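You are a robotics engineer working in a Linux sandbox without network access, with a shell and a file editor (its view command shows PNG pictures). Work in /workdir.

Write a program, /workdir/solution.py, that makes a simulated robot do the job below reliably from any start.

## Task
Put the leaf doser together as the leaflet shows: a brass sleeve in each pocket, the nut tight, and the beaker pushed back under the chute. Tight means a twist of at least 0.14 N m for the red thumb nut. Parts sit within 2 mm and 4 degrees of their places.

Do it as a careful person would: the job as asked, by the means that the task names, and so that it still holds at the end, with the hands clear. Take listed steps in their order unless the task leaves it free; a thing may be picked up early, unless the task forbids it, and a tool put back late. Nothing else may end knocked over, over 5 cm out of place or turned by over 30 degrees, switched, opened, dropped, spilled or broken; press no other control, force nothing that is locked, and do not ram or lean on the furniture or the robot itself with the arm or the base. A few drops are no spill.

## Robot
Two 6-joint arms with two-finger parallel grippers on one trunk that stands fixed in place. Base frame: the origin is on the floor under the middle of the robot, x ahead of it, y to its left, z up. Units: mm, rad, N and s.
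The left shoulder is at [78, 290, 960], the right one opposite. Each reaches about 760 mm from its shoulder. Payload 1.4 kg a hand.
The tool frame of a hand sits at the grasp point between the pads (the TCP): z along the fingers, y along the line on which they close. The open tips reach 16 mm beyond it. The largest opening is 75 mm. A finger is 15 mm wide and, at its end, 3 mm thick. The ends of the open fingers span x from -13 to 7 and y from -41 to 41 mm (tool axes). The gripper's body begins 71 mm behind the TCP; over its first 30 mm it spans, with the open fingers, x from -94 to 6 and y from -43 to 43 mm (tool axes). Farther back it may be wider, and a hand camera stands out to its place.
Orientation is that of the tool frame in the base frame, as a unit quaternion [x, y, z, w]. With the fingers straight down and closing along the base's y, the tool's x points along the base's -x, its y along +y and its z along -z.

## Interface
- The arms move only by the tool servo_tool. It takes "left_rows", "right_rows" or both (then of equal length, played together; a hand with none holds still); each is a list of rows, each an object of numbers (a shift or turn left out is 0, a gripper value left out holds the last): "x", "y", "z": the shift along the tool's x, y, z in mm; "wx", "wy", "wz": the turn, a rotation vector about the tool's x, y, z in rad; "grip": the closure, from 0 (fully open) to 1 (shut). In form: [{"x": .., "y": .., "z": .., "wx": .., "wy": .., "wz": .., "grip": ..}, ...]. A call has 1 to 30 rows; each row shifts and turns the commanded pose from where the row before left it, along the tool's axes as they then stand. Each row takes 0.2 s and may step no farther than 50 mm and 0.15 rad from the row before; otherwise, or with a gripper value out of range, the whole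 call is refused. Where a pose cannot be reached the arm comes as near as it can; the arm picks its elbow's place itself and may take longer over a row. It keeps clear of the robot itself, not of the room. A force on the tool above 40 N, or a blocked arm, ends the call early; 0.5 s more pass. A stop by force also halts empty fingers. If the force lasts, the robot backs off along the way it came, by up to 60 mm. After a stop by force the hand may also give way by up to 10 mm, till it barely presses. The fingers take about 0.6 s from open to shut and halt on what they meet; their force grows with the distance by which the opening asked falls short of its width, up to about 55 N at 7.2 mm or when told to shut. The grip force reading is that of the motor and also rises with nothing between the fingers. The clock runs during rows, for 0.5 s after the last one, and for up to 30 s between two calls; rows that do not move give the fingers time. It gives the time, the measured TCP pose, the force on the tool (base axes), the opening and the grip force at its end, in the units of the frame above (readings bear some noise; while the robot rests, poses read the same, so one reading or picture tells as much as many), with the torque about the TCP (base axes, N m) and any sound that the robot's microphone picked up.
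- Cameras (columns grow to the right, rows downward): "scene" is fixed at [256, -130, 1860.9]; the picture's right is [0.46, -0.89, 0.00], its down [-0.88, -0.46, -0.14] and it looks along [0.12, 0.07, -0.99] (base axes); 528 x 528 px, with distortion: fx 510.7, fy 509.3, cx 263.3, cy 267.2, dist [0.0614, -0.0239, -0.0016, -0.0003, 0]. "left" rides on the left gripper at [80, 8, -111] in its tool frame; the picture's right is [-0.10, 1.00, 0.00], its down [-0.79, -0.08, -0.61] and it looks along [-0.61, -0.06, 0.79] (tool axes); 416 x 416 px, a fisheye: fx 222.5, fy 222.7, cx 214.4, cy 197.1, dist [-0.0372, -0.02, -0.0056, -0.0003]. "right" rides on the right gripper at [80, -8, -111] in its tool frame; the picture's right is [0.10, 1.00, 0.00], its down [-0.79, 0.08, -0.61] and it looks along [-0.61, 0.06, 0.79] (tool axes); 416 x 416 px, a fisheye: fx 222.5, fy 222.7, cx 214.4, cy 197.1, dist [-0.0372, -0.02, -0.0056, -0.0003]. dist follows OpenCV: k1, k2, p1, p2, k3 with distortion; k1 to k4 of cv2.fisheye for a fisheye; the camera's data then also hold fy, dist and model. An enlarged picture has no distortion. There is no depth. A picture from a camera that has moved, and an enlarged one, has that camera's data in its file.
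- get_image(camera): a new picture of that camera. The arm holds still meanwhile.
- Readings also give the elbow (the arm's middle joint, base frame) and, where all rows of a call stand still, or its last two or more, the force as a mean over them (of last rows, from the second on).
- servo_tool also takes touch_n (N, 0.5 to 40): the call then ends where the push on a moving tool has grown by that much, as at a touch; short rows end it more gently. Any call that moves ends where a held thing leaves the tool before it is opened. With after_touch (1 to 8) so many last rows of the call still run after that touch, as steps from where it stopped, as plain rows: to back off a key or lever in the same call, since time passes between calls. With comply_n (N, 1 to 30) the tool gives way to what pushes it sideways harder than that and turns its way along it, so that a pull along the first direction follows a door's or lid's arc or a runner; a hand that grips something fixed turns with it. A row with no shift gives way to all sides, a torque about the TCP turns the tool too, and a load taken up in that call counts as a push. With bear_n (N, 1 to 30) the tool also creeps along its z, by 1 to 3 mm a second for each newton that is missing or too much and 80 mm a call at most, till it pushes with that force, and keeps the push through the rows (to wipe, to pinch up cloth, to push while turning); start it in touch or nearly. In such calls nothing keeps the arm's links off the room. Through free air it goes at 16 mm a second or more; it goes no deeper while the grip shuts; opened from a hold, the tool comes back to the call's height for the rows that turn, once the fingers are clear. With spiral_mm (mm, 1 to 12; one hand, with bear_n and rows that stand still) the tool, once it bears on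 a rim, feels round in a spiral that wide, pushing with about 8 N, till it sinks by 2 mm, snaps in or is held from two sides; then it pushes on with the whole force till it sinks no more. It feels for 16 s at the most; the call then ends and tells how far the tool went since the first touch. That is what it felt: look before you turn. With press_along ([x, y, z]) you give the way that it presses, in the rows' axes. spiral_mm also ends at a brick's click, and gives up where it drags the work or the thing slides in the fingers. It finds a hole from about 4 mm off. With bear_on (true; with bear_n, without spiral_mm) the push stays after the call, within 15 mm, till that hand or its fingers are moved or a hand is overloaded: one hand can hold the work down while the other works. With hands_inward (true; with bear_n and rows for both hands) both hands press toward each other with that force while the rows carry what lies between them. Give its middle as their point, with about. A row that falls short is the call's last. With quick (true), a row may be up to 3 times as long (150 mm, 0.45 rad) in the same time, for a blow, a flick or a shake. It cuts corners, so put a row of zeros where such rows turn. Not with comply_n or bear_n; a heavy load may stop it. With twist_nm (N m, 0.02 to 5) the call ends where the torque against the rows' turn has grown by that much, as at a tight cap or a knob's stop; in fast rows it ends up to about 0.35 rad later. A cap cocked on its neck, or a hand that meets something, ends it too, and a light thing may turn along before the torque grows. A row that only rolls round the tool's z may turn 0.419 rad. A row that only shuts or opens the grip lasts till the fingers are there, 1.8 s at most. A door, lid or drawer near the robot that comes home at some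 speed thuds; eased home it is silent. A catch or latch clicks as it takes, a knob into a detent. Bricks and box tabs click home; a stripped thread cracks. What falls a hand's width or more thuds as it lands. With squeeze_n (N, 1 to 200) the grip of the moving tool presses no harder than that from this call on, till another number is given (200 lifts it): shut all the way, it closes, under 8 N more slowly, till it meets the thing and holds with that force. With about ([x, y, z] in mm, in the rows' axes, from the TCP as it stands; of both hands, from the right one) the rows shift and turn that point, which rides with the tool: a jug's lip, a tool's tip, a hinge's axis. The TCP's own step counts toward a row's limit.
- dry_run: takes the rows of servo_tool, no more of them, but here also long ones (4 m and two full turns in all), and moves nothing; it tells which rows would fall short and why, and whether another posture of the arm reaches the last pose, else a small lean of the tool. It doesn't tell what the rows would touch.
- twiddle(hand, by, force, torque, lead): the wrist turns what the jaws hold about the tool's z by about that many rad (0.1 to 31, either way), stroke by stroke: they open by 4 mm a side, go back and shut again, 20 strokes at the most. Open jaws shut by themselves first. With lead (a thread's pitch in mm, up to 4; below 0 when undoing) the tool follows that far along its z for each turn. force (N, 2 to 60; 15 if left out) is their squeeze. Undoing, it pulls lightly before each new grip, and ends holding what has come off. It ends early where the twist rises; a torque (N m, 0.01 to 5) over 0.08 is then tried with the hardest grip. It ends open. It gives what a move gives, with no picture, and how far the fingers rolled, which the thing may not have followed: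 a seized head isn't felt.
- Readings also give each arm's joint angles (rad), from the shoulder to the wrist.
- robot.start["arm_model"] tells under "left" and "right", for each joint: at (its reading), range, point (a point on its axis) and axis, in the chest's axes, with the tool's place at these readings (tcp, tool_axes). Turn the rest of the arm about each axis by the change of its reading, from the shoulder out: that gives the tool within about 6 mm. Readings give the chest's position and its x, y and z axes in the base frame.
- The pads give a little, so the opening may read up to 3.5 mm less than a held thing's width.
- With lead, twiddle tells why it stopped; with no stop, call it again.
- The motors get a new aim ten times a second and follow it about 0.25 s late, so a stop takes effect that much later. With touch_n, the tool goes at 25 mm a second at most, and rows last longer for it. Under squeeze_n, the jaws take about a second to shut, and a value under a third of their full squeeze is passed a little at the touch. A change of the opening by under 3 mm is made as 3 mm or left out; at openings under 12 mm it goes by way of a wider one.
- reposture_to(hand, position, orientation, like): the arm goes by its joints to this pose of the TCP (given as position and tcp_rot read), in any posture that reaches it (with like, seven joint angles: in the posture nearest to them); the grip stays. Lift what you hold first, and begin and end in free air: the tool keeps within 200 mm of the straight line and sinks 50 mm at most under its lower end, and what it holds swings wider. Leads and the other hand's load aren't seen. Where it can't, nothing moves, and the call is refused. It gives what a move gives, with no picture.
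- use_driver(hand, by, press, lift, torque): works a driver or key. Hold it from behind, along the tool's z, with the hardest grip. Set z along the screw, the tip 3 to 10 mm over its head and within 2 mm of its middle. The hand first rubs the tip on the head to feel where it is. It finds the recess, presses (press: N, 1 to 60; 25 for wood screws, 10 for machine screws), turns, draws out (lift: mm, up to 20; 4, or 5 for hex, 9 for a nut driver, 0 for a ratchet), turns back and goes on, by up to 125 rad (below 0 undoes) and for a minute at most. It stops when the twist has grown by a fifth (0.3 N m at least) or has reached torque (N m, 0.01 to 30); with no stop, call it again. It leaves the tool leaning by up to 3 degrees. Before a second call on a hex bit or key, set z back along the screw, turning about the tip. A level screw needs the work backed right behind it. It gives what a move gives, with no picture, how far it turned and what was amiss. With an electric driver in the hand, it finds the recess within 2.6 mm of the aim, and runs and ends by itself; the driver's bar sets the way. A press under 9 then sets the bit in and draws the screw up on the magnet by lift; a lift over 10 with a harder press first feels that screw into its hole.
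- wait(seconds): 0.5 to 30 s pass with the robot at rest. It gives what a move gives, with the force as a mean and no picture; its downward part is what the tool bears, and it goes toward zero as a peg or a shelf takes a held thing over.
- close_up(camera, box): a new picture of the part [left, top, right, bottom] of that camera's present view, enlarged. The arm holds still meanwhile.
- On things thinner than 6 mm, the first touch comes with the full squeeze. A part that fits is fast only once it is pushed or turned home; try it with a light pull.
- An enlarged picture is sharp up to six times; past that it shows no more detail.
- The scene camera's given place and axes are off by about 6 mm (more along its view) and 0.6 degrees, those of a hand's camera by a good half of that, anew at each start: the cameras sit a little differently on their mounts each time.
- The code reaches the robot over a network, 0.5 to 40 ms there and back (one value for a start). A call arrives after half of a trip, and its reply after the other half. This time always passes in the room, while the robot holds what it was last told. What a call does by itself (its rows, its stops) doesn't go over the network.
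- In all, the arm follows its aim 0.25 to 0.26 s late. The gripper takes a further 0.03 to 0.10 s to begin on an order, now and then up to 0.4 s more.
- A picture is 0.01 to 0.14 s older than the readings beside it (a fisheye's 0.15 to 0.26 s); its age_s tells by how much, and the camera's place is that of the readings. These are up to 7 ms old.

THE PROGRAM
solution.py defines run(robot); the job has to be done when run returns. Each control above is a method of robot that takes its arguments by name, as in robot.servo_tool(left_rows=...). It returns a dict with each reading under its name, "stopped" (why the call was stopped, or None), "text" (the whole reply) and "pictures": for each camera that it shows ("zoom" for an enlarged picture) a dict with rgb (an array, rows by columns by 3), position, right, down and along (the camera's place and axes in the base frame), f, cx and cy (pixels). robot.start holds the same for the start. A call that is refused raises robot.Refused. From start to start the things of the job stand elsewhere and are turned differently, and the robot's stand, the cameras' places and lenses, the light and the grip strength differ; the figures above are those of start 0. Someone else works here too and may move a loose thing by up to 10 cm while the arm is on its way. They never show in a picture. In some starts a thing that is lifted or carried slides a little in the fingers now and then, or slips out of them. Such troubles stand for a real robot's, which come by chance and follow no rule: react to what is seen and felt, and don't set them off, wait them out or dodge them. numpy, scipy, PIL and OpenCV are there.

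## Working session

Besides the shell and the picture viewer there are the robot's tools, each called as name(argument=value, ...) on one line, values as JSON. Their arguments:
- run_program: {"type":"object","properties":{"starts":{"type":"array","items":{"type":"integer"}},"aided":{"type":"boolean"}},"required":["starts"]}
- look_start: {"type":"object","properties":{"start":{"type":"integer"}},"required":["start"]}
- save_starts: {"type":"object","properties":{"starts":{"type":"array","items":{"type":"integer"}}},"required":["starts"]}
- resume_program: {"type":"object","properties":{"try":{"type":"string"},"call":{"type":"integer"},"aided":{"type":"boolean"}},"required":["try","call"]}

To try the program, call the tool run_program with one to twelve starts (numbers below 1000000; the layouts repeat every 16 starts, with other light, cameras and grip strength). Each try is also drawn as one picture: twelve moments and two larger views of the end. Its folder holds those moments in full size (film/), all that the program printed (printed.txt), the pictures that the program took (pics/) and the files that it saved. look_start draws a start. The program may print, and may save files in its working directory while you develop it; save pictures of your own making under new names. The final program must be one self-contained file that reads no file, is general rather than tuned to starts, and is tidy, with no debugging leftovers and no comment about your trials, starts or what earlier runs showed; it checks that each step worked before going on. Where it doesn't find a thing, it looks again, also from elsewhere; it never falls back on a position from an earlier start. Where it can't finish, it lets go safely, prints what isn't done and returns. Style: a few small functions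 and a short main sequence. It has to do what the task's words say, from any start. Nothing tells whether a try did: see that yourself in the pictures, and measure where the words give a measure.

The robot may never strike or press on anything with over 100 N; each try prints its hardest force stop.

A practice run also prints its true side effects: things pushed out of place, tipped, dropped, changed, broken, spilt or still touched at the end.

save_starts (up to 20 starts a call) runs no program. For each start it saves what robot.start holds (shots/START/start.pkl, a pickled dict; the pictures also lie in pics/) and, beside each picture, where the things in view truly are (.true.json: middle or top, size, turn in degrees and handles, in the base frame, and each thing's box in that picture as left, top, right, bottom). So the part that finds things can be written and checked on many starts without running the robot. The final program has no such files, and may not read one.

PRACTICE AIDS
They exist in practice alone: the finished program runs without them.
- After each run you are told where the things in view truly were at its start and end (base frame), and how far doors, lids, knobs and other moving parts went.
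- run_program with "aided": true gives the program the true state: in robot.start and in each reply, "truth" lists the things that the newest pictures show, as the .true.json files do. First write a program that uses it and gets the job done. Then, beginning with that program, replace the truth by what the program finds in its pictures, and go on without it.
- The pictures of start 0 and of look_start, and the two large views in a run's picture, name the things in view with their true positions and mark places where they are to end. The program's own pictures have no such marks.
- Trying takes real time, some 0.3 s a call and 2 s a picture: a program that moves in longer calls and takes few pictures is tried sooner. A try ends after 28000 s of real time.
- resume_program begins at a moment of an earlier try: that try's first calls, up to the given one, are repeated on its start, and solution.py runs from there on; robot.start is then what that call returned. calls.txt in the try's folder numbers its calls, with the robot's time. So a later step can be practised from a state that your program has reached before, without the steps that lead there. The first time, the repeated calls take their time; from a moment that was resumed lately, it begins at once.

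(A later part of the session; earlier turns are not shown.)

```bash
cd /workdir; cat src/g_cell.py; cat src/i_main.py; cat dev/t_upd.py; for f in runs/043_start182/pics/0{09,10,24}_zoom.json; do cat $f; echo; done; ls -la runs/043_start182 runs/043_start182/pics | head -30; ls -la runs/043_start178
```

```text
# --------------------------------------------------------------- surveying

FIXED = spread(.2, .2, .2, .001, .001, .001)
AHEAD = np.array([535, 0, BOARD_TOP])
SWEEP = [*product((-60, 140), (-150, 150, -400, 400), [0]), (0, 0, DECK_TOP)]


def scene_view(robot, camera, points):
    """One sharp picture of the part of the scene that holds the points."""
    lens = robot.start['pictures']['scene']
    size, points = np.array(lens['rgb'].shape[1::-1]), carry(inv(camera), points)
    u, side = raw_pixels(lens, points), int(300 * lens['f'] / np.median(norm(points, axis=1)))
    u = u[(u > 0).all(1) & (u < size).all(1)]
    corners = np.clip(u.min(0) + np.unique((u - u.min(0)) // (side - 6), axis=0) * (side - 6) - 3, 0, size - side)
    boxes = [(0, 0, *size)] + [(*corner, *corner + side) for corner in corners]
    whole, *tiles = (robot.close_up(camera='scene', box=[int(n) for n in box])['pictures']['zoom'] for box in boxes)
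    return View(mosaic(whole, tiles))


def work_space(pose):
    return carry(pose, list(product(range(-180, 261, 20), range(-500, 501, 20), (0, 100))))


def find_bench(wide, sharper):
    """The bench with its leaflet, from a wide sight and a sharper view of the work space; also that view, with its
    camera placed so as to agree with the bench."""
    shape, corners = SHAPES['stand and board'], np.array(list(product((-65, 65), (-70, 70), [0])))
    guesses = shift(*(AHEAD + corners).T)[:, None] @ spin(Z, np.linspace(-.2, .2, 9))
    pose = locate(wide, shape, guesses.reshape(-1, 4, 4))
    view = sharper(work_space(pose))
    C = fit([view], shape, inv(wide.camera) @ pose, spread(12, 12, 10, .012, .012, .03) + wide.doubt, wide.covers)[0]
    if agreement(view, shape, C, wide.covers) < 0.3:
        raise Trouble('the stand is not in sight')
    seen = wide.camera @ C
    bench = Bench(shift(*seen[:2, 3], BOARD_TOP) @ spin(Z, np.arctan2(seen[Y, X], seen[X, X])))
    sight = Sight(view, bench.pose @ inv(C), wide.covers)
    guesses = bench.pose @ shift(230, 0, -BOARD) @ spin(Z, np.linspace(-.7, .7, 29))
    bench.fixtures.append(Thing('leaflet', locate(sight, SHAPES['leaflet'], guesses)))
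    return bench, sight


def viewpoint(arm, things, spot, distance, avoid=(), screens=()):
    """A posture, unlike those to avoid, from which the hand camera looks down on a spot past the screens."""
    q = RANDOM.uniform((-1.2, -0.6, 0.8, -0.3, -1, -1), (1.2, 1.2, 2.4, 1.4, 1, 1), (4000, 6))
    cameras = arm.tool_at(q) @ arm.mount
    rays = spot - cameras[:, :3, 3]
    away = norm(rays, axis=1)
    sideways = norm(rays / away[:, None] - cameras[:, :3, :3] @ (0, -0.3, 0.95), axis=1)
    costs = 5 * sideways ** 2 + 4 * np.log(away / distance) ** 2 + rays[:, Z] / away
    costs += sum(np.exp(-norm(q - other, axis=1) ** 2) for other in avoid)
    k = np.argsort(costs)[:200]
    lines = spot - np.multiply.outer(np.linspace(0.1, 0.7, 13), rays[k])
    costs = costs[k] + sum(1 - (thing.distance(lines).min(0) / 25).clip(0, 1) for thing in screens)
    return q[k][np.argmin(costs + 100 * (arm.clearances(q[k], FULL_GAP, things).min(1) < 45))]


def calibrate(arm, bench):
    """Looks at the stand from several postures to learn the arm's errors afresh."""
    target, postures = Thing('stand and board', bench.pose), []
    arm.doubt = ERROR_DOUBT.copy()
    for distance in (420, 300, 300):
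        postures.append(viewpoint(arm, bench.things(), bench.stand.middle, distance, postures))
        arm.travel(postures[-1], bench.things())
        if not arm.measure([arm.look(bench.stand.points, 30)], target, FIXED, bench.things()):
            print(f'the {arm.name} camera did not make out the stand')
    arm.park(bench.things())


class Cell:
    """The robot at its bench."""

    def __init__(self, robot):
        self.robot, self.arms, self.postures, self.mishaps = robot, [], [], 0
        self.bench, self.camera = None, camera_pose(robot.start['pictures']['scene'])
        self.arms += [Arm(robot, name, self.arms) for name in SIDES]

    @contextmanager
    def clear_view(self, things):
        """Keeps the arms out of the scene camera's way; an arm ducks where that looks over its shoulder."""
        ducking = [arm for arm in self.arms if self.camera[X, 3] < -250 and self.camera[Y, 3] * arm.side > 400]
        for arm in self.arms:
            arm.park(things)
        try:
            for arm in ducking:
                arm.follow([arm.mirrored(DUCKED)])
            yield
        finally:
            for arm in ducking:
                arm.follow([arm.mirrored(PARKED)])

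    def bench_from_afar(self):
        with self.clear_view([]):
            size = self.robot.start['pictures']['scene']['rgb'].shape[1::-1]
            wide = Sight(View(self.robot.close_up(camera='scene', box=[0, 0, *size])['pictures']['zoom']), self.camera)
            self.bench, sight = find_bench(wide, lambda points: scene_view(self.robot, self.camera, points))
        self.camera = sight.camera
        return sight

    def bench_from_hand(self, arm):
        headroom = [Thing('table', shift(*AHEAD + 200 * UP))]
        self.postures.append(viewpoint(arm, headroom, AHEAD, 560, self.postures))
        arm.travel(self.postures[-1], headroom)
        wide = arm.sight(arm.look(AHEAD, 400), slop=12)
        self.bench, sight = find_bench(wide, lambda points: wide.view)
        return sight

    def get_ready(self):
        """Finds the bench, with a hand camera if the scene camera has failed, and all that is on it."""
        for arm in self.arms:
            arm.follow([arm.mirrored(READY)], FULL_GAP)
            arm.find_fingers()
            arm.park([])
        sight = self.bench_from_hand(self.arms[self.mishaps % 2]) if self.mishaps % 3 else self.bench_from_afar()
        self.bench.update(sight)
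        for arm in self.arms:
            calibrate(arm, self.bench)
        for spot in carry(self.bench.pose, SWEEP):
            if self.bench.missing():
                self.inspect(spot, 170)

    def survey(self):
        """Takes stock anew, of the parts and of the arms' errors."""
        with self.clear_view(self.bench.things()):
            view = scene_view(self.robot, self.camera, work_space(self.bench.pose))
        self.bench.update(Sight(view, self.camera))
        for arm in self.arms:
            calibrate(arm, self.bench)

    def inspect(self, spot, radius, target=None):
        """Looks at a spot with the nearer hand's camera, from a new side each time; gives the parts found."""
        arm = min(self.arms, key=lambda arm: abs(spot[Y] - 300 * arm.side))
        screens = self.bench.things(target) if target else ()
        self.postures.append(viewpoint(arm, self.bench.things(), spot, 2.1 * radius, self.postures, screens))
        try:
            arm.travel(self.postures[-1], self.bench.things(), FULL_GAP)
        except Trouble as trouble:
            print(f'looking: {trouble}')
            return []
        return self.bench.update(arm.sight(arm.look(spot, radius)), target)

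    def find(self, kind):
        """A loose part of this kind that has just been seen, from close by if that can be done."""
        bench, self.postures = self.bench, []
        sweep = carry(bench.pose, SWEEP)
        for spot in [None, *sweep, None, *sweep, None]:
            for part in sorted(bench.loose(kind), key=lambda part: abs(np.sin(tilt(part.pose))) + part.middle[X] / 1000):
                found = [other for other in self.inspect(part.middle, 125, part) if other.kind == kind]
                if found:
                    return found[0]
            self.survey() if spot is None else self.inspect(spot, 170)
        if not bench.loose(kind):
            raise Hopeless(f'the {kind} is nowhere to be seen')
        return bench.loose(kind)[0]
def free_hand(cell, arm):
    """Backs off after a mishap and puts down what is still between the fingers."""
    with suppress(Trouble):
        if not arm.parked:
            arm.shift_by(30 * UP)
    if arm.held and arm.gap > 1.5:
        set_down(arm, cell.bench, stages(cell.arms, cell.bench, arm.held))
    elif arm.held:
        middle = carry(arm.tool, PAD)
        arm.held.pose = shift(*middle[0, :2], cell.bench.level(middle)[0])
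        arm.let_go()


def mount(cell, kind):
    """Gets one part of this kind onto its seat, by way of the table where no single grip will do."""
    bench, wanted = cell.bench, None
    for _ in range(8):
        host, leeway = host_of(bench, kind), min(0.6 * cell.mishaps, 3)
        wanted = wanted if wanted and wanted.seen else cell.find(kind)
        part, arm, hold, gap, stops = plan(cell.arms, bench, wanted, host.pose @ free_seats(bench, kind), leeway)
        if not look_before_taking(arm, bench, part, hold, gap, leeway):
            continue
        take(arm, bench, part, hold)
        if stops:
            set_down(arm, bench, stops)
            wanted = None
            continue
        try:
            carry_over(arm, bench)
            insert(arm, bench)
        except Trouble as trouble:
            if part.seat is None or arm.held and arm.gap > 1.5:
                raise
            print(trouble)
            free_hand(cell, arm)
        part.pose = host.pose @ part.seat
        part.mounted = is_seated(arm, bench, part, 7, 2.5)
        if part.mounted:
            return
        cell.mishaps += 1
    raise Trouble(f'the {kind} does not get to its place')


def persist(cell, action):
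    """Does a step; after a mishap it frees the hands and tries again."""
    cell.mishaps = 0
    while cell.mishaps < 10:
        try:
            for arm in cell.arms if cell.mishaps else ():
                free_hand(cell, arm)
            if cell.bench and cell.mishaps in (4, 7):
                cell.survey()
            return action()
        except Trouble as trouble:
            print(trouble)
            cell.mishaps += 1
    raise Hopeless('that went wrong too often')


def steps(cell):
    """The leaflet's steps, by name."""
    def put(kind):
        return f'put the {kind} in place', lambda: mount(cell, kind)

    def work_on(kind, name, work):
        def action():
            if not any(part.mounted for part in cell.bench.all(kind)):
                mount(cell, kind)
            work(cell.arms, cell.bench)
        return name, action
    align = work_on('wheel', 'turn a pocket to the place under the hopper', align_wheel)
    return [('find the bench', cell.get_ready), put('chute'), put('wheel'), align, *[put('sleeve')] * len(POCKETS), align,
            put('cover'), put('nut'), work_on('nut', 'tighten the nut', tighten), put('hopper'), put('lid'),
            work_on('beaker', 'push the beaker back under the chute', push_beaker)]


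def run(robot):
    cell = Cell(robot)
    left = steps(cell)
    try:
        while left:
            persist(cell, left[0][1])
            left.pop(0)
    except Exception as reason:
        print(reason)
    for arm in cell.arms if cell.bench else ():
        with suppress(Trouble, robot.Refused):
            free_hand(cell, arm)
            arm.park(cell.bench.things())
    print('not done: ' + '; '.join(name for name, _ in left) if left else 'the doser is put together')
# t_upd.py RUN:call[:kind] ... replays Bench.update
import sys,glob,pickle,time
exec(open('/workdir/dev/sol.py').read()); np.set_printoptions(precision=1,suppress=True,linewidth=200); cv2.setNumThreads(1)
def describe(p): return '%s %s tilt %.0f az %.0f'%(p.kind,p.middle.round(),np.degrees(tilt(p.pose)),np.degrees(np.arctan2(p.pose[1,2],p.pose[0,2])))
def load(f):
    d=pickle.load(open(f,'rb')); v=View(dict(rgb=cv2.imdecode(d['png'],1),f=d['f'],cx=d['cx'],cy=d['cy']))
    s=Sight(v,d['camera'],[(make_fingers(75),T) for T in d['covers']],3 if d['covers'] else 0); b=Bench(d['bench']); b.fixtures.append(Thing('leaflet',d['leaflet'])); t=None
    for k,T,m,tg in d['before']:
        p=Thing(k,T); p.mounted=m; b.parts.append(p); t=p if tg else t
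    return s,b,t
if __name__=='__main__':
  ims=[]
  for a in sys.argv[1:]:
    run,call,kind=a.split(':'); s,b,t=load(glob.glob('/workdir/runs/%s/fits/%03d_*update.pkl'%(run,int(call)))[0])
    t0=time.time(); r=b.update(s,t); print(a,'%.0fs'%(time.time()-t0),t and describe(t),'->',[describe(p) for p in r])
    im=s.view.rgb.copy(); J=sorted(b.judged.get(kind,[]),key=lambda p:-p[0])
    for sc,p in J[:5]: print('   %.2f'%sc,describe(p),b.fits_in(p))
    for (sc,p),c in zip(J,((0,255,0),(255,0,0))):
        for x,y in outline(s.view,p.shape,inv(s.camera)@p.pose)[1]: cv2.circle(im,(int(x),int(y)),1,c,-1)
    m=cv2.inRange(s.colours(b.board),*np.array(COLOURS[kind],np.float32).T.copy())
    ims.append(np.vstack([cv2.resize(im,(450,450)),cv2.resize(np.dstack([m]*3),(450,450))]))
  cv2.imwrite('/workdir/pics/a.png',np.hstack(ims)[...,::-1])
{"position": [329.2, -192.2, 1843.3], "right": [0.8271, -0.562, 0.0], "down": [-0.5507, -0.8105, -0.1994], "along": [0.1121, 0.1649, -0.9799], "f": 439.8, "cx": 263.1, "cy": 266.2, "age_s": 0.031}
{"position": [329.2, -192.2, 1843.3], "right": [0.8271, -0.562, 0.0], "down": [-0.5507, -0.8105, -0.1994], "along": [0.1121, 0.1649, -0.9799], "f": 439.8, "cx": 263.1, "cy": 266.2, "age_s": 0.043}
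{"position": [329.2, -192.2, 1843.3], "right": [0.8271, -0.562, 0.0], "down": [-0.5507, -0.8105, -0.1994], "along": [0.1121, 0.1649, -0.9799], "f": 2023.3, "cx": -690.9, "cy": -382.1, "age_s": 0.022}
runs/043_start182:
total 896
drwxr-xr-x   4 agent agent   4096 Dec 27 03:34 .
drwxr-xr-x 115 agent agent   4096 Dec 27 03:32 ..
-rw-r--r--   1 agent agent    412 Jan  1  1970 calls.txt
drwxr-xr-x   2 agent agent   4096 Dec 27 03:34 film
-rw-r--r--   1 agent agent 805471 Jan  1  1970 film.png
drwxr-xr-x   2 agent agent   4096 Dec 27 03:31 pics
-rw-r--r--   1 agent agent      0 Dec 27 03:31 printed.txt
-rw-r--r--   1 agent agent  87234 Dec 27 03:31 solution.py

runs/043_start182/pics:
total 7756
drwxr-xr-x 2 agent agent   4096 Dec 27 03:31 .
drwxr-xr-x 4 agent agent   4096 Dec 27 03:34 ..
-rw-r--r-- 1 agent agent    273 Jan  1  1970 000_left.json
-rw-r--r-- 1 agent agent 238058 Jan  1  1970 000_left.png
-rw-r--r-- 1 agent agent    275 Jan  1  1970 000_right.json
-rw-r--r-- 1 agent agent 255298 Jan  1  1970 000_right.png
-rw-r--r-- 1 agent agent    276 Jan  1  1970 000_scene.json
-rw-r--r-- 1 agent agent 444620 Jan  1  1970 000_scene.png
-rw-r--r-- 1 agent agent    194 Jan  1  1970 002_zoom.json
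-rw-r--r-- 1 agent agent 210706 Jan  1  1970 002_zoom.png
-rw-r--r-- 1 agent agent    197 Jan  1  1970 006_zoom.json
-rw-r--r-- 1 agent agent 239414 Jan  1  1970 006_zoom.png
-rw-r--r-- 1 agent agent    196 Jan  1  1970 009_zoom.json
-rw-r--r-- 1 agent agent 463792 Jan  1  1970 009_zoom.png
-rw-r--r-- 1 agent agent    196 Jan  1  1970 010_zoom.json
-rw-r--r-- 1 agent agent 463958 Jan  1  1970 010_zoom.png
-rw-r--r-- 1 agent agent    198 Jan  1  1970 011_zoom.json
total 1220
drwxr-xr-x   4 agent agent    4096 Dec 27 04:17 .
drwxr-xr-x 115 agent agent    4096 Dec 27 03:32 ..
-rw-r--r--   1 agent agent   11114 Jan  1  1970 calls.txt
drwxr-xr-x   2 agent agent    4096 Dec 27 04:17 film
-rw-r--r--   1 agent agent 1117393 Jan  1  1970 film.png
drwxr-xr-x   2 agent agent   12288 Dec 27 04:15 pics
-rw-r--r--   1 agent agent     129 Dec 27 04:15 printed.txt
-rw-r--r--   1 agent agent   87234 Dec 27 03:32 solution.py
```

View /workdir/runs/043_start182/film.png

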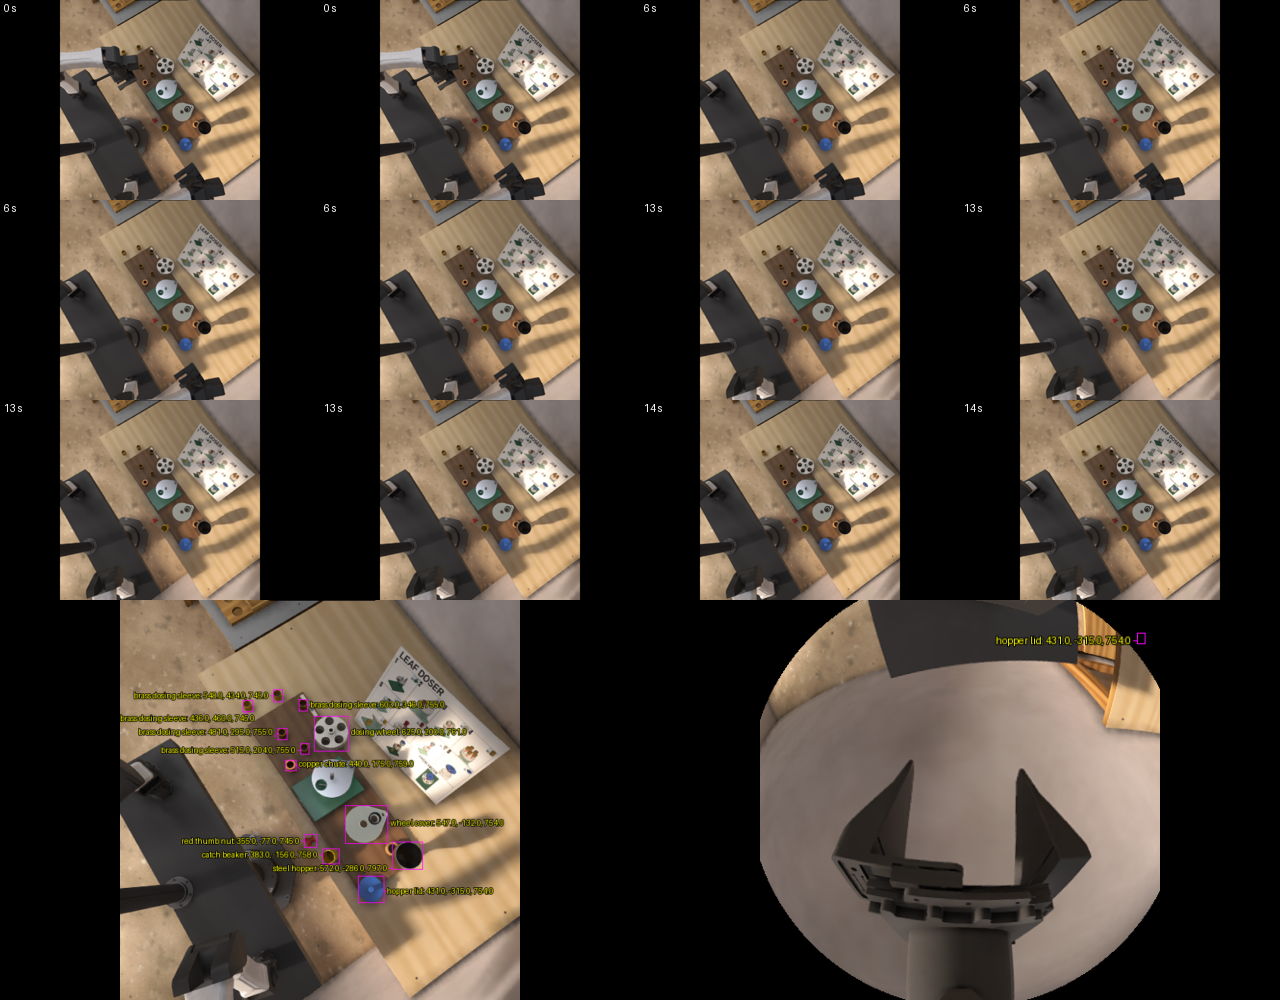

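```bash
cd /workdir; cat src/e_arm.py
```

```text
# ---------------------------------------------------------------- the arms

READY, PARKED, DUCKED = np.array([(0.2, -0.3, 1.7, 1.2, 0, 0), (1.8, -0.5, 2, 1.4, 0, 0), (2.4, 1, 0.9, 0.1, 0, 0)])
LEAST_GAP, FULL_GAP, BACK_OFF, UP = 40, 75, 42, np.array([0, 0, 1.])
FOREARM, BODY = [(x, 0, CRANK) for x in (120, 180, FORE)], make_body()
# How far the joints trail their aims when they turn down and up, and how much more for each N m of weight.
LAGS, LAG_GROWTH = np.array([[-4, -4, -11, -14, -9, -7], [4, 2, 8, 11, 7, 8]]) / 1000, np.array([0, .0018, 0, 0, 0, 0])
# The readings' errors: offset, give under weight and scale of each joint, then the shifts of shoulder and tool.
ERROR_DOUBT = spread(.015, .035, .05, .035, .03, .03, 0, .002, .005, .01, .01, .006, *[.01] * 6, 12, 12, 3, 2, 2, 3)
ERROR_DRIFT = np.array([.002, .003, .004, .005, .005, .005])
AIM_RESET = 'the commanded pose is now the measured one'
GRASP_DOUBT, SLIDE_DOUBT = spread(2.5, .7, 2.5, .03, .08, .03), spread(6, .7, 6, .03, .12, .03)


class Arm:
    """One arm: its moves, and what it has learned of its own errors."""

    def __init__(self, robot, name, both):
        self.robot, self.name, self.side, self.both = robot, name, SIDES[name], both
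        self.lens, self.hand = robot.start['pictures'][name], make_hand(SIDES[name])
        self.radii = np.r_[self.hand[:, 3], [48] * len(FOREARM)]
        self.note(robot.start)
        self.aim = links(self.side, self.q)[-1]
        self.mount = inv(self.aim) @ camera_pose(self.lens)
        self.errors, self.doubt, self.sag = np.zeros(len(ERROR_DOUBT)), ERROR_DOUBT.copy(), np.zeros(6)
        self.held, self.grasp = None, None

    def mirrored(self, posture):
        return posture * (self.side, 1, 1, 1, 1, 1)

    def note(self, reply):
        """Takes in the readings; a stop by force sets the aims of both arms to where they are."""
        q = np.array(reply[self.name + '_joint angles'])[[0, 1, 3, 4, 5, 6]] - (0, 0, 0, 0, TURN / 4, 0)
        self.q, self.gap = q * (-self.side, 1, 1, 1, self.side, -self.side), reply[self.name + '_finger_gap']
        self.stopped, self.reply = reply.get('stopped'), reply
        if AIM_RESET in (self.stopped or ''):
            self.aim = links(self.side, self.q)[-1]

    def aim_at(self, T):
        """Gives the arm a known aim close by, if it will take it."""
        with suppress(self.robot.Refused):
            self.note(self.robot.reposture_to(
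                hand=self.name, position=T[:3, 3].tolist(), like=self.reply[self.name + '_joint angles'],
                orientation=Rotation.from_matrix(T[:3, :3]).as_quat().tolist()))
            if not self.stopped:
                self.aim = T
                self.note(self.robot.wait(seconds=1))
            return True

    def misreading(self, q, errors):
        return errors[..., :6] + errors[..., 6:12] * weight_torques(self.side, q) + errors[..., 12:18] * (
            q - (0, 0.5, 1.5, 0.6, 0, 0))

    def tool_at(self, q, errors=None):
        """Where the tool truly is at these joint readings."""
        e = self.errors if errors is None else errors
        return shift(*e.T[18:21]) @ links(self.side, q + self.misreading(q, e))[-1] @ shift(*e.T[21:])

    def joints_for(self, T):
        """The joint readings at which the tool is truly at T."""
        q = solve(self.side, shift(*-self.errors[18:21]) @ T @ shift(*-self.errors[21:]))
        return q - self.misreading(q - self.errors[:6], self.errors)

    @property
    def tool(self):
        return self.tool_at(self.q)

    @property
    def camera(self):
        return self.tool @ self.mount

    @property
    def parked(self):
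        return self.q[0] * self.side > PARKED[0] - 0.1

    def clearances(self, q, gap, things, load=np.zeros((0, 3))):
        """For each posture, how far each sphere of hand, forearm and load is from the things and the robot's body."""
        frames = links(self.side, q)
        hand = self.hand[:, :3] + np.multiply.outer(gap, np.outer(self.hand[:, 4], (0, 1, 0)))
        as_read, points = (np.concatenate([carry(tool, hand), carry(frames[2], FOREARM), carry(tool, load)], 1)
                           for tool in (frames[-1], self.tool_at(q)))
        nearest = BODY.distance(as_read)
        for thing in things:
            near = ((points - thing.middle) ** 2).sum(2) < (thing.shape.radius + 90) ** 2
            nearest[near] = np.minimum(nearest[near], thing.distance(points[near]))
        nearest[:, :len(self.radii)] -= self.radii
        return nearest

    def drive(self, aims, gap=None, **options):
        """Plays one row for each set of joint aims, rounded as the robot rounds them, to keep track of its aim."""
        rows = []
        for T in links(self.side, aims)[-1]:
            six = between(self.aim, T)
            six = np.r_[six[:3].round(1), np.radians(np.degrees(six[3:]).round(2))]
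            self.aim = self.aim @ step(six)
            rows.append(dict(zip(('x', 'y', 'z', 'wx', 'wy', 'wz'), six.tolist())))
        if gap is not None:
            rows[0]['grip'] = round(1 - min(gap / FULL_GAP, 1), 3)
        before, reply = self.q, self.robot.servo_tool(**{self.name + '_rows': rows}, **options)
        for arm in self.both:
            arm.note(reply)
        self.doubt[:6, :6] += np.diag(ERROR_DRIFT ** 2 * (abs(self.q - before) + 0.1))
        if self.stopped or 'out of reach' in reply['text'] and not self.aim_at(self.aim):
            if AIM_RESET not in (self.stopped or ''):
                any(self.aim_at(shift(x, 0, z) @ links(self.side, self.q)[-1]) for x, z in product((0, 12, -12), (8, 25)))
            raise Trouble(reply['stopped'] or 'the arm fell short')

    def follow(self, aims, gap=None, **options):
        """Drives through the aims in steps that a row allows, and comes to rest."""
        aims = np.vstack([solve(self.side, self.aim), aims])
        if not np.isfinite(aims).all():
            raise Trouble('out of reach')
        rows = []
        for a, b in zip(aims, aims[1:]):
            moves = 8 * np.diff(links(self.side, np.linspace(a, b, 9))[-1], axis=0)
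            count = max(norm(moves[:, :3, 3], axis=1).max() / 36, norm(moves[:, :3, :3], axis=(1, 2)).max() / 0.18)
            rows += list(np.linspace(a, b, 2 + int(count))[1:])
        rows = np.array(rows + rows[-1:] * 2)
        for first in range(0, len(rows), 30):
            self.drive(rows[first:first + 30], gap, **options)

    def set_gap(self, gap, **options):
        self.follow([solve(self.side, self.aim)], gap, **options)

    def glide(self, path, **options):
        """Leads the joints along a path, each aim as far ahead as its joint trails; gives what is left to go."""
        lead, aims = solve(self.side, self.aim) - self.q, []
        for last, q, more in zip([self.q, *path], path, LAG_GROWTH * abs(weight_torques(self.side, path))):
            lead = np.clip(lead + 8 * (q - last), self.sag + LAGS[0] - more, self.sag + LAGS[1] + more)
            aims.append(q + lead)
        self.follow(aims, **options)
        return path[-1] - self.q

    def line(self, start, offset):
        """Postures along a straight line, as far as the arm reaches."""
        q = self.joints_for(shift(*np.outer(offset, np.linspace(0, 1, 5 + int(norm(offset) / 12)))) @ start)
        if slack(q[0]) < -0.02:
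            raise Trouble('out of reach')
        return q[np.logical_and.accumulate(slack(q) > min(0, slack(q[0]) - 1e-6))]

    def shift_by(self, offset, **options):
        return self.glide(self.line(self.tool, offset), **options)

    def approach(self, goal, back, free=True):
        """Comes to a tool pose from goal + back after a run-up for every joint, so that their lag is known."""
        q = self.line(goal, back)[::-1]
        if len(q) < 4:
            raise Trouble('out of reach')
        ways = np.where(q[-1] - q[3] > -0.006, 1, -1)
        q[:3] -= np.outer((1, 2 / 3, 1 / 3), ways * (0.016 - (q[3] - q[0]) * ways).clip(0))
        left = self.glide(np.vstack([self.line(self.tool, (goal[:3, 3] + back - self.tool[:3, 3]) * 0.7), q[0], q]))
        if free and norm((self.tool - goal)[:3, 3]) > 10 and norm(self.reply[self.name + '_contact_force']) > 15:
            raise Trouble('something is in the way of the hand')
        self.sag = np.clip(self.sag + free * 0.55 * left.clip(-0.03, 0.03), -0.06, 0.06)

    def grip(self, part, grasp, **options):
        self.set_gap(0, **options)
        self.held, self.grasp, self.sag = part, grasp, np.zeros(6)

    def lift(self):
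        """Raises what has been gripped, and learns how far its weight bends the arm."""
        self.sag[1:4] = 0.7 * self.shift_by(BACK_OFF * UP)[1:4]

    def let_go(self):
        self.held, self.sag = None, np.zeros(6)
        self.set_gap(max(self.gap + 16, LEAST_GAP))

    def travel(self, end, things, gap=None):
        """Goes to a posture by the shortest of several arcs that keeps clear of the things."""
        if not np.isfinite(end).all():
            raise Trouble('out of reach')
        for other in self.both:
            if other is not self and end[0] * self.side < PARKED[0] - 0.1:
                other.park(things)
        load = np.zeros((0, 3)) if self.held is None else carry(self.grasp, self.held.shape.points[::15])
        things = [thing for thing in things if thing is not self.held]

        def cost(corners):
            q = np.vstack([np.linspace(a, b, 2 + int(abs(b - a).max() / 0.04)) for a, b in zip(corners, corners[1:])])
            room = self.clearances(q, max(self.gap, gap or 0), things, load).min(1)
            tight = min(8, room[0], room[-1]) - room.min()
            if tight > 1 and room.min() < 0:
                return np.inf
            return abs(np.diff(q, axis=0)).max(1) @ (1 + ((40 - room[1:]).clip(0) / 12) ** 2) + 5 * tight
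        shares = np.array(list(product((0, 0.12, 0.3, 0.55, 1), repeat=2)))[..., None]
        for scatter in (0, 0.1, 0.2, 0.2, 0.3, 0.3, 0.4, 0.4):
            arcs = np.tile([self.q, self.q, end, end], (len(shares), 1, 1))
            arcs[:, 1:3, 1:4] += shares * (READY[1:4] - arcs[:, 1:3, 1:4])
            arcs[:, 1:3] = np.clip(RANDOM.normal(arcs[:, 1:3], scatter), LIMITS[0] + 0.02, LIMITS[1] - 0.02)
            costs = [cost(arc) for arc in arcs]
            if min(costs) < np.inf:
                return self.follow(arcs[np.argmin(costs), 1:], gap)
        raise Trouble('no free way')

    def park(self, things):
        """Draws the hand in, out of the way of the other arm."""
        if not self.parked:
            self.travel(self.mirrored(PARKED), things)

    def look(self, points, margin=10):
        """An enlarged picture that holds the points and a margin in mm round them, short of the fisheye's rim."""
        points = carry(inv(self.camera), points)
        u, size = raw_pixels(self.lens, points), np.array(self.lens['rgb'].shape[1::-1])
        half = np.clip(np.ptp(u, axis=0).max() / 2 + margin * self.lens['f'] / np.median(norm(points, axis=1)), 35, 150)
        centre, rim = raw_pixels(self.lens, np.array([(0, 0, 1), (1.8, 0, 1)]))
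        off = np.clip((u.min(0) + u.max(0)) / 2, half, size - half) - centre
        while norm(abs(off) + half) > norm(rim - centre):
            off, half = 0.98 * off, 0.99 * half
        box = np.r_[centre + off - half, centre + off + half].astype(int).tolist()
        return View(self.robot.close_up(camera=self.name, box=box)['pictures']['zoom'])

    def sight(self, view, slop=3):
        return Sight(view, self.camera, [(make_fingers(self.gap), inv(self.mount))], slop)

    def find_fingers(self):
        """Learns from the open fingers where the camera sits on the hand."""
        fingers, doubt = make_fingers(self.gap), spread(2.5, 2.5, 2.5, .006, .006, .006)
        self.mount = inv(fit([self.look(self.tool[:3, 3], 48)], fingers, inv(self.mount), doubt)[0])

    def measure(self, views, thing, doubt, things, least=0.3):
        """Fits a thing to pictures just taken, and shares the surprise between the thing and the arm's errors."""
        prior, covers = inv(self.camera) @ thing.pose, self.sight(views[0]).covered_by(things, thing)
        nudged = self.tool_at(self.q, self.errors + 1e-4 * np.eye(len(self.errors))) @ self.mount
        A = np.array([between(prior, inv(T) @ thing.pose) for T in nudged]).T * 1e4
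        S = A @ self.doubt @ A.T + doubt
        C, H, _ = fit(views, thing.shape, prior, S, covers)
        if agreement(views[0], thing.shape, C, covers) < least:
            return False
        gain = self.doubt @ A.T @ inv(S)
        self.errors = self.errors + gain @ between(prior, C)
        self.doubt = self.doubt - gain @ (S - inv(inv(S) + H)) @ gain.T
        if thing.kind in COUNTS:
            thing.pose = self.camera @ C
        return True

    def measure_grasp(self, views, things):
        """Finds how the held part lies between the fingers."""
        part, pivot = self.held, self.grasp[:3, :3].T
        part.pose = self.tool @ self.grasp
        prior, covers = inv(self.mount) @ self.grasp, self.sight(views[0]).covered_by(things, part)
        A = np.block([[pivot, np.cross(np.eye(3), carry(inv(self.grasp), PAD)[0]) @ pivot], [0 * pivot, pivot]])
        shown, unhidden = (len(outline(views[0], part.shape, prior, some)[1]) for some in (covers, covers[:1]))
        if self.gap > 1.5 and shown < 0.5 * unhidden:
            return
        fits = []
        for turn, doubt in [(0, GRASP_DOUBT)] + [(turn, SLIDE_DOUBT) for turn in (0, .3, -.3, .6, -.6)]:
            prior = inv(self.mount) @ shift(*PAD) @ spin(Y, turn) @ shift(*-PAD) @ self.grasp
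            C = fit(views, part.shape, prior, A @ doubt @ A.T, covers)[0]
            fits.append((agreement(views[0], part.shape, C, covers) - 0.04 * bool(fits) - 0.04 * abs(turn), C))
            if fits[0][0] > 0.42:
                break
        score, C = max(fits, key=lambda pair: pair[0])
        if score < 0.25 or self.gap < 1.5:
            raise Trouble(f'the {part.kind} is not in the fingers')
        self.grasp, part.pose = self.mount @ C, self.camera @ C
```

```bash
cd /workdir; cat src/f_plan.py
```

```text
# ---------------------------------------------------------------- planning

PAD = np.array([-1.5, 0, 8])
DOWN, HEADROOM, CRAMPED = spin(Y, np.pi), 24, 20
# Beyond this pitch the hand camera hangs too low to see the seat.
BLIND_PITCH = 1.48
ANY_PITCH = [*range(-130, 131, 10), 35, 55, 125, 145]
# Where a part is held: x and y of the spot, the height of the fingers' lowest point, the width, the pitches (degrees).
HOLDS = {
    'sleeve': [(0, 0, 13, 29.8, ANY_PITCH)],
    'chute': [(0, 0, 27.5, 36, ANY_PITCH)],
    'wheel': [(0, 0, 32, 24, range(0, 61, 6))],
    'cover': [(PITCH_CIRCLE, 0, 15, 40, range(0, 61, 6))],
    'nut': [(0, 0, 19, 30.4, ANY_PITCH), (-6, 0, -9, 30, range(128, 145, 2)), (6, 0, 20, 30.4, (-38, -36, -34))],
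    'hopper': [(0, 0, 14, 30, [*range(-120, -59, 10), *range(80, 121, 10)])] + [
        (0, y, foot, 3, pitches) for y in (39.3, -39.3)
        for foot, pitches in ((99, range(0, 43, 6)), (102, (-24, -12, 48, 54)), (105, (60, 66)))],
    'lid': [(0, 0, 14, 18, range(-30, 76, 5))],
    'beaker': [(0, 0, 24, 43, ANY_PITCH)],
}
# A fallen part may also be pinched by its two ends, this far from its axis.
END_HOLDS = {'sleeve': 8, 'chute': 7, 'nut': 7, 'beaker': 14}
# How far above its seat a part is clear of the doser, where the close fit begins, and where it is let go.
DEPTHS = {'chute': (39, 33, 13), 'wheel': (55, 43, 0), 'sleeve': (30, 30, 19), 'cover': (25, 12, 0), 'nut': (5, 5, 0.5),
          'hopper': (16, 16, 3), 'lid': (7, 7, 0), 'beaker': (8, 8, 0)}


def symmetries(kind):
    turns = spin(Z, angles({'cover': 1, 'wheel': 5}.get(kind, 36)))
    return np.concatenate([turns, turns @ end_for_end(kind)]) if kind == 'sleeve' else turns


def grasps(kind):
    """The tool's poses on a part, the gap at which to come, and how awkward each is at the seat."""
    found = []
    for x, y, foot, width, pitches in HOLDS[kind]:
        for pitch, yaw in product(np.radians(pitches), {'cover': angles(36), 'wheel': angles(35)[:7]}.get(kind, [0])):
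            z = foot + 7.7 * abs(np.cos(pitch)) + 7.1 * abs(np.sin(pitch))
            T = shift(x, y, z) @ spin(Z, yaw) @ spin(Y, -pitch) @ DOWN @ shift(*-PAD)
            awkward = 0.6 * (pitch - (1 if kind == 'beaker' else 0.3)) ** 2 + 3 * max(0, pitch - 1)
            awkward += 2 * CRAMPED * (pitch > BLIND_PITCH)
            found.append((T, max(width + 22, LEAST_GAP), awkward))
    for side, (up, back, roll) in product((1, -1), ((0, 0, 0), (7, 0, 0), (7, 4, TURN / 72))) if kind in END_HOLDS else ():
        half = SHAPES[kind].middle[Z]
        T = shift(z=half) @ spin(Z, roll) @ spin(X, side * TURN / 4) @ shift(-up, 0, -END_HOLDS[kind] - back) @ shift(*-PAD)
        found.append((T, 2 * half + 20, np.inf))
    return [np.array(column) for column in zip(*found)]


def way_back(kind, T):
    """The line along which the hand comes to a part and leaves it."""
    return -BACK_OFF * T[..., :3, Z] if kind == 'hopper' else np.zeros_like(T[..., :3, Z]) + (0, 0, BACK_OFF)


def effort(arm, tools, gaps, backs, things, leeway=0):
    """What it costs to work at each tool pose and to come there from tool + back; infinite where it can't be done."""
    costs, k = np.zeros(len(tools)), np.arange(len(tools))
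    gaps, backs = gaps + costs, backs + costs[:, None]
    for share in (0, 1, 0.4):
        q = arm.joints_for(shift(*share * backs[k].T) @ tools[k])
        k, q = k[slack(q) > 0.03 - leeway / 100], q[slack(q) > 0.03 - leeway / 100]
        room = arm.clearances(q, gaps[k], things)
        costs[k] += np.exp(-slack(q) / 0.12) + CRAMPED * (slack(q) < 0.07) + 0.05 * q[:, 0] ** 2 + 6 * (1 - q[:, 2]).clip(0)
        costs[k] += 0.01 * np.exp(-room.clip(0) / 6) @ (1 + arm.radii) + CRAMPED * (room.min(1) < 0)
        k = k[(room + 0.2 * arm.radii).min(1) > -leeway]
    return np.where(np.isin(np.arange(len(tools)), k), costs, np.inf)


def options(arms, kind, poses, things, leeway, lift=0):
    """For each arm and grasp, the least effort over poses that are alike, and which pose that is."""
    holds, gaps, _ = grasps(kind)
    tools = (poses[:, None] @ holds).reshape(-1, 4, 4)
    backs = way_back(kind, tools) if not lift else lift * UP
    costs = np.array([effort(arm, tools, np.tile(gaps, len(poses)), backs, things, leeway) for arm in arms])
    costs = costs.reshape(len(arms), len(poses), -1)
    return costs.min(1), costs.argmin(1)


def at_rest(arms, part, pose, things, leeway=0):
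    return options(arms, part.kind, pose @ symmetries(part.kind), things + [Thing(part.kind, pose)], leeway)


def first_to_take(arms, bench, part, leeway):
    """The part itself if it can be gripped, or else the loose neighbour without which it could, if there is one."""
    for other in sorted(bench.parts, key=lambda other: norm(other.middle - part.middle))[:5]:
        rest = [thing for thing in bench.things(part) if thing is not other]
        if not other.mounted and np.isfinite(at_rest(arms, part, part.pose, rest, leeway)[0].min()):
            return other


def stages(arms, bench, part):
    """Poses in which the part can be set down in between, on free and level places."""
    spots, radius = bench.spots(30), part.shape.radius
    level = [bench.level(spots + offset) == spots[:, Z] for offset in (spin(Z, angles(12)) @ shift(radius + 20))[:, :3, 3]]
    room = np.min([thing.distance(spots + 12 * UP) for thing in bench.things(part) if thing.kind not in TOPS], 0)
    faults = 1000 * ~np.all(level, 0) + 2 * (abs(spots[:, Y] - bench.pose[Y, 3]) - 460).clip(0)
    faults += 10 * (radius + 25 - room).clip(0) - room.clip(0, 120)
    best = {np.argmin(faults + abs(norm(spots[:, :2] - (60, 300 * arm.side), axis=1) - reach))
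            for arm, reach in product(arms, (280, 400, 520))}
    return np.array([shift(*spots[k]) @ T for k in best for T in rests(part.kind) if tilt(T) < 2.2])


def pinch(arms, bench, part, leeway):
    """The plan for a small part that no proper grasp reaches: to grip it askew and set it down in a better place."""
    up, yaw, pitch = np.array(list(product((0, 4, 8), angles(72), np.radians([0, 20, *range(40, 61)])))).T
    tools = shift(*part.middle) @ shift(z=up) @ spin(Z, yaw) @ spin(Y, -pitch) @ DOWN @ shift(*-PAD)
    gap = 2 * part.shape.radius + 14
    costs = np.array([effort(arm, tools, gap, BACK_OFF * UP, bench.things(), leeway) for arm in arms]) + up
    if part.kind not in END_HOLDS or not np.isfinite(costs.min()):
        raise Trouble(f'no way to grip the {part.kind}')
    a, k = np.unravel_index(costs.argmin(), costs.shape)
    return part, arms[a], inv(part.pose) @ tools[k], gap, [T for T in stages(arms, bench, part) if tilt(T) > 1]


def plan(arms, bench, wanted, seats, leeway):
    """The first leg of the easiest way to a seat: what to take, with which arm, tool pose and gap, and where to set it
    down if not there. The more leeway there is, the tighter the grasp may be and the more the choice varies."""
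    part = first_to_take(arms, bench, wanted, leeway)
    if part is None:
        return pinch(arms, bench, wanted, leeway)
    free, kind, others, (clear, _, release) = part is wanted, part.kind, bench.things(part), DEPTHS[part.kind]
    holds, gaps, awkward = grasps(kind)
    start, which = at_rest(arms, part, part.pose, others, leeway)
    start += RANDOM.uniform(0, leeway ** 2, start.shape)
    goal = options(arms, kind, shift(z=release) @ seats, others, 0, clear - release + HEADROOM)[0] if free else np.inf
    first, stops = start + goal + awkward, []
    if first.min() > 2 * CRAMPED:
        places = stages(arms, bench, part)
        middle = np.array([at_rest(arms, part, T, others)[0] for T in places])
        last = (middle + goal + awkward).min((1, 2)) if free else 1e5 / norm(places[:, :3, 3] - wanted.middle, axis=1) ** 2
        last = np.minimum(last, [2 + ((one + middle).min((1, 2)) + last).min() for one in middle])
        best = np.argmin((start + middle).min((1, 2)) + last)
        if (start + middle[best]).min() + last[best] + CRAMPED / 2 < first.min():
            first, stops = start + middle[best], [places[best]]
    if not np.isfinite(first.min()):
        raise Trouble(f'no way to take the {kind}')
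    a, g = np.unravel_index(first.argmin(), first.shape)
    part.pose = part.pose @ symmetries(kind)[which[a, g]]
    return part, arms[a], holds[g], gaps[g], stops
```

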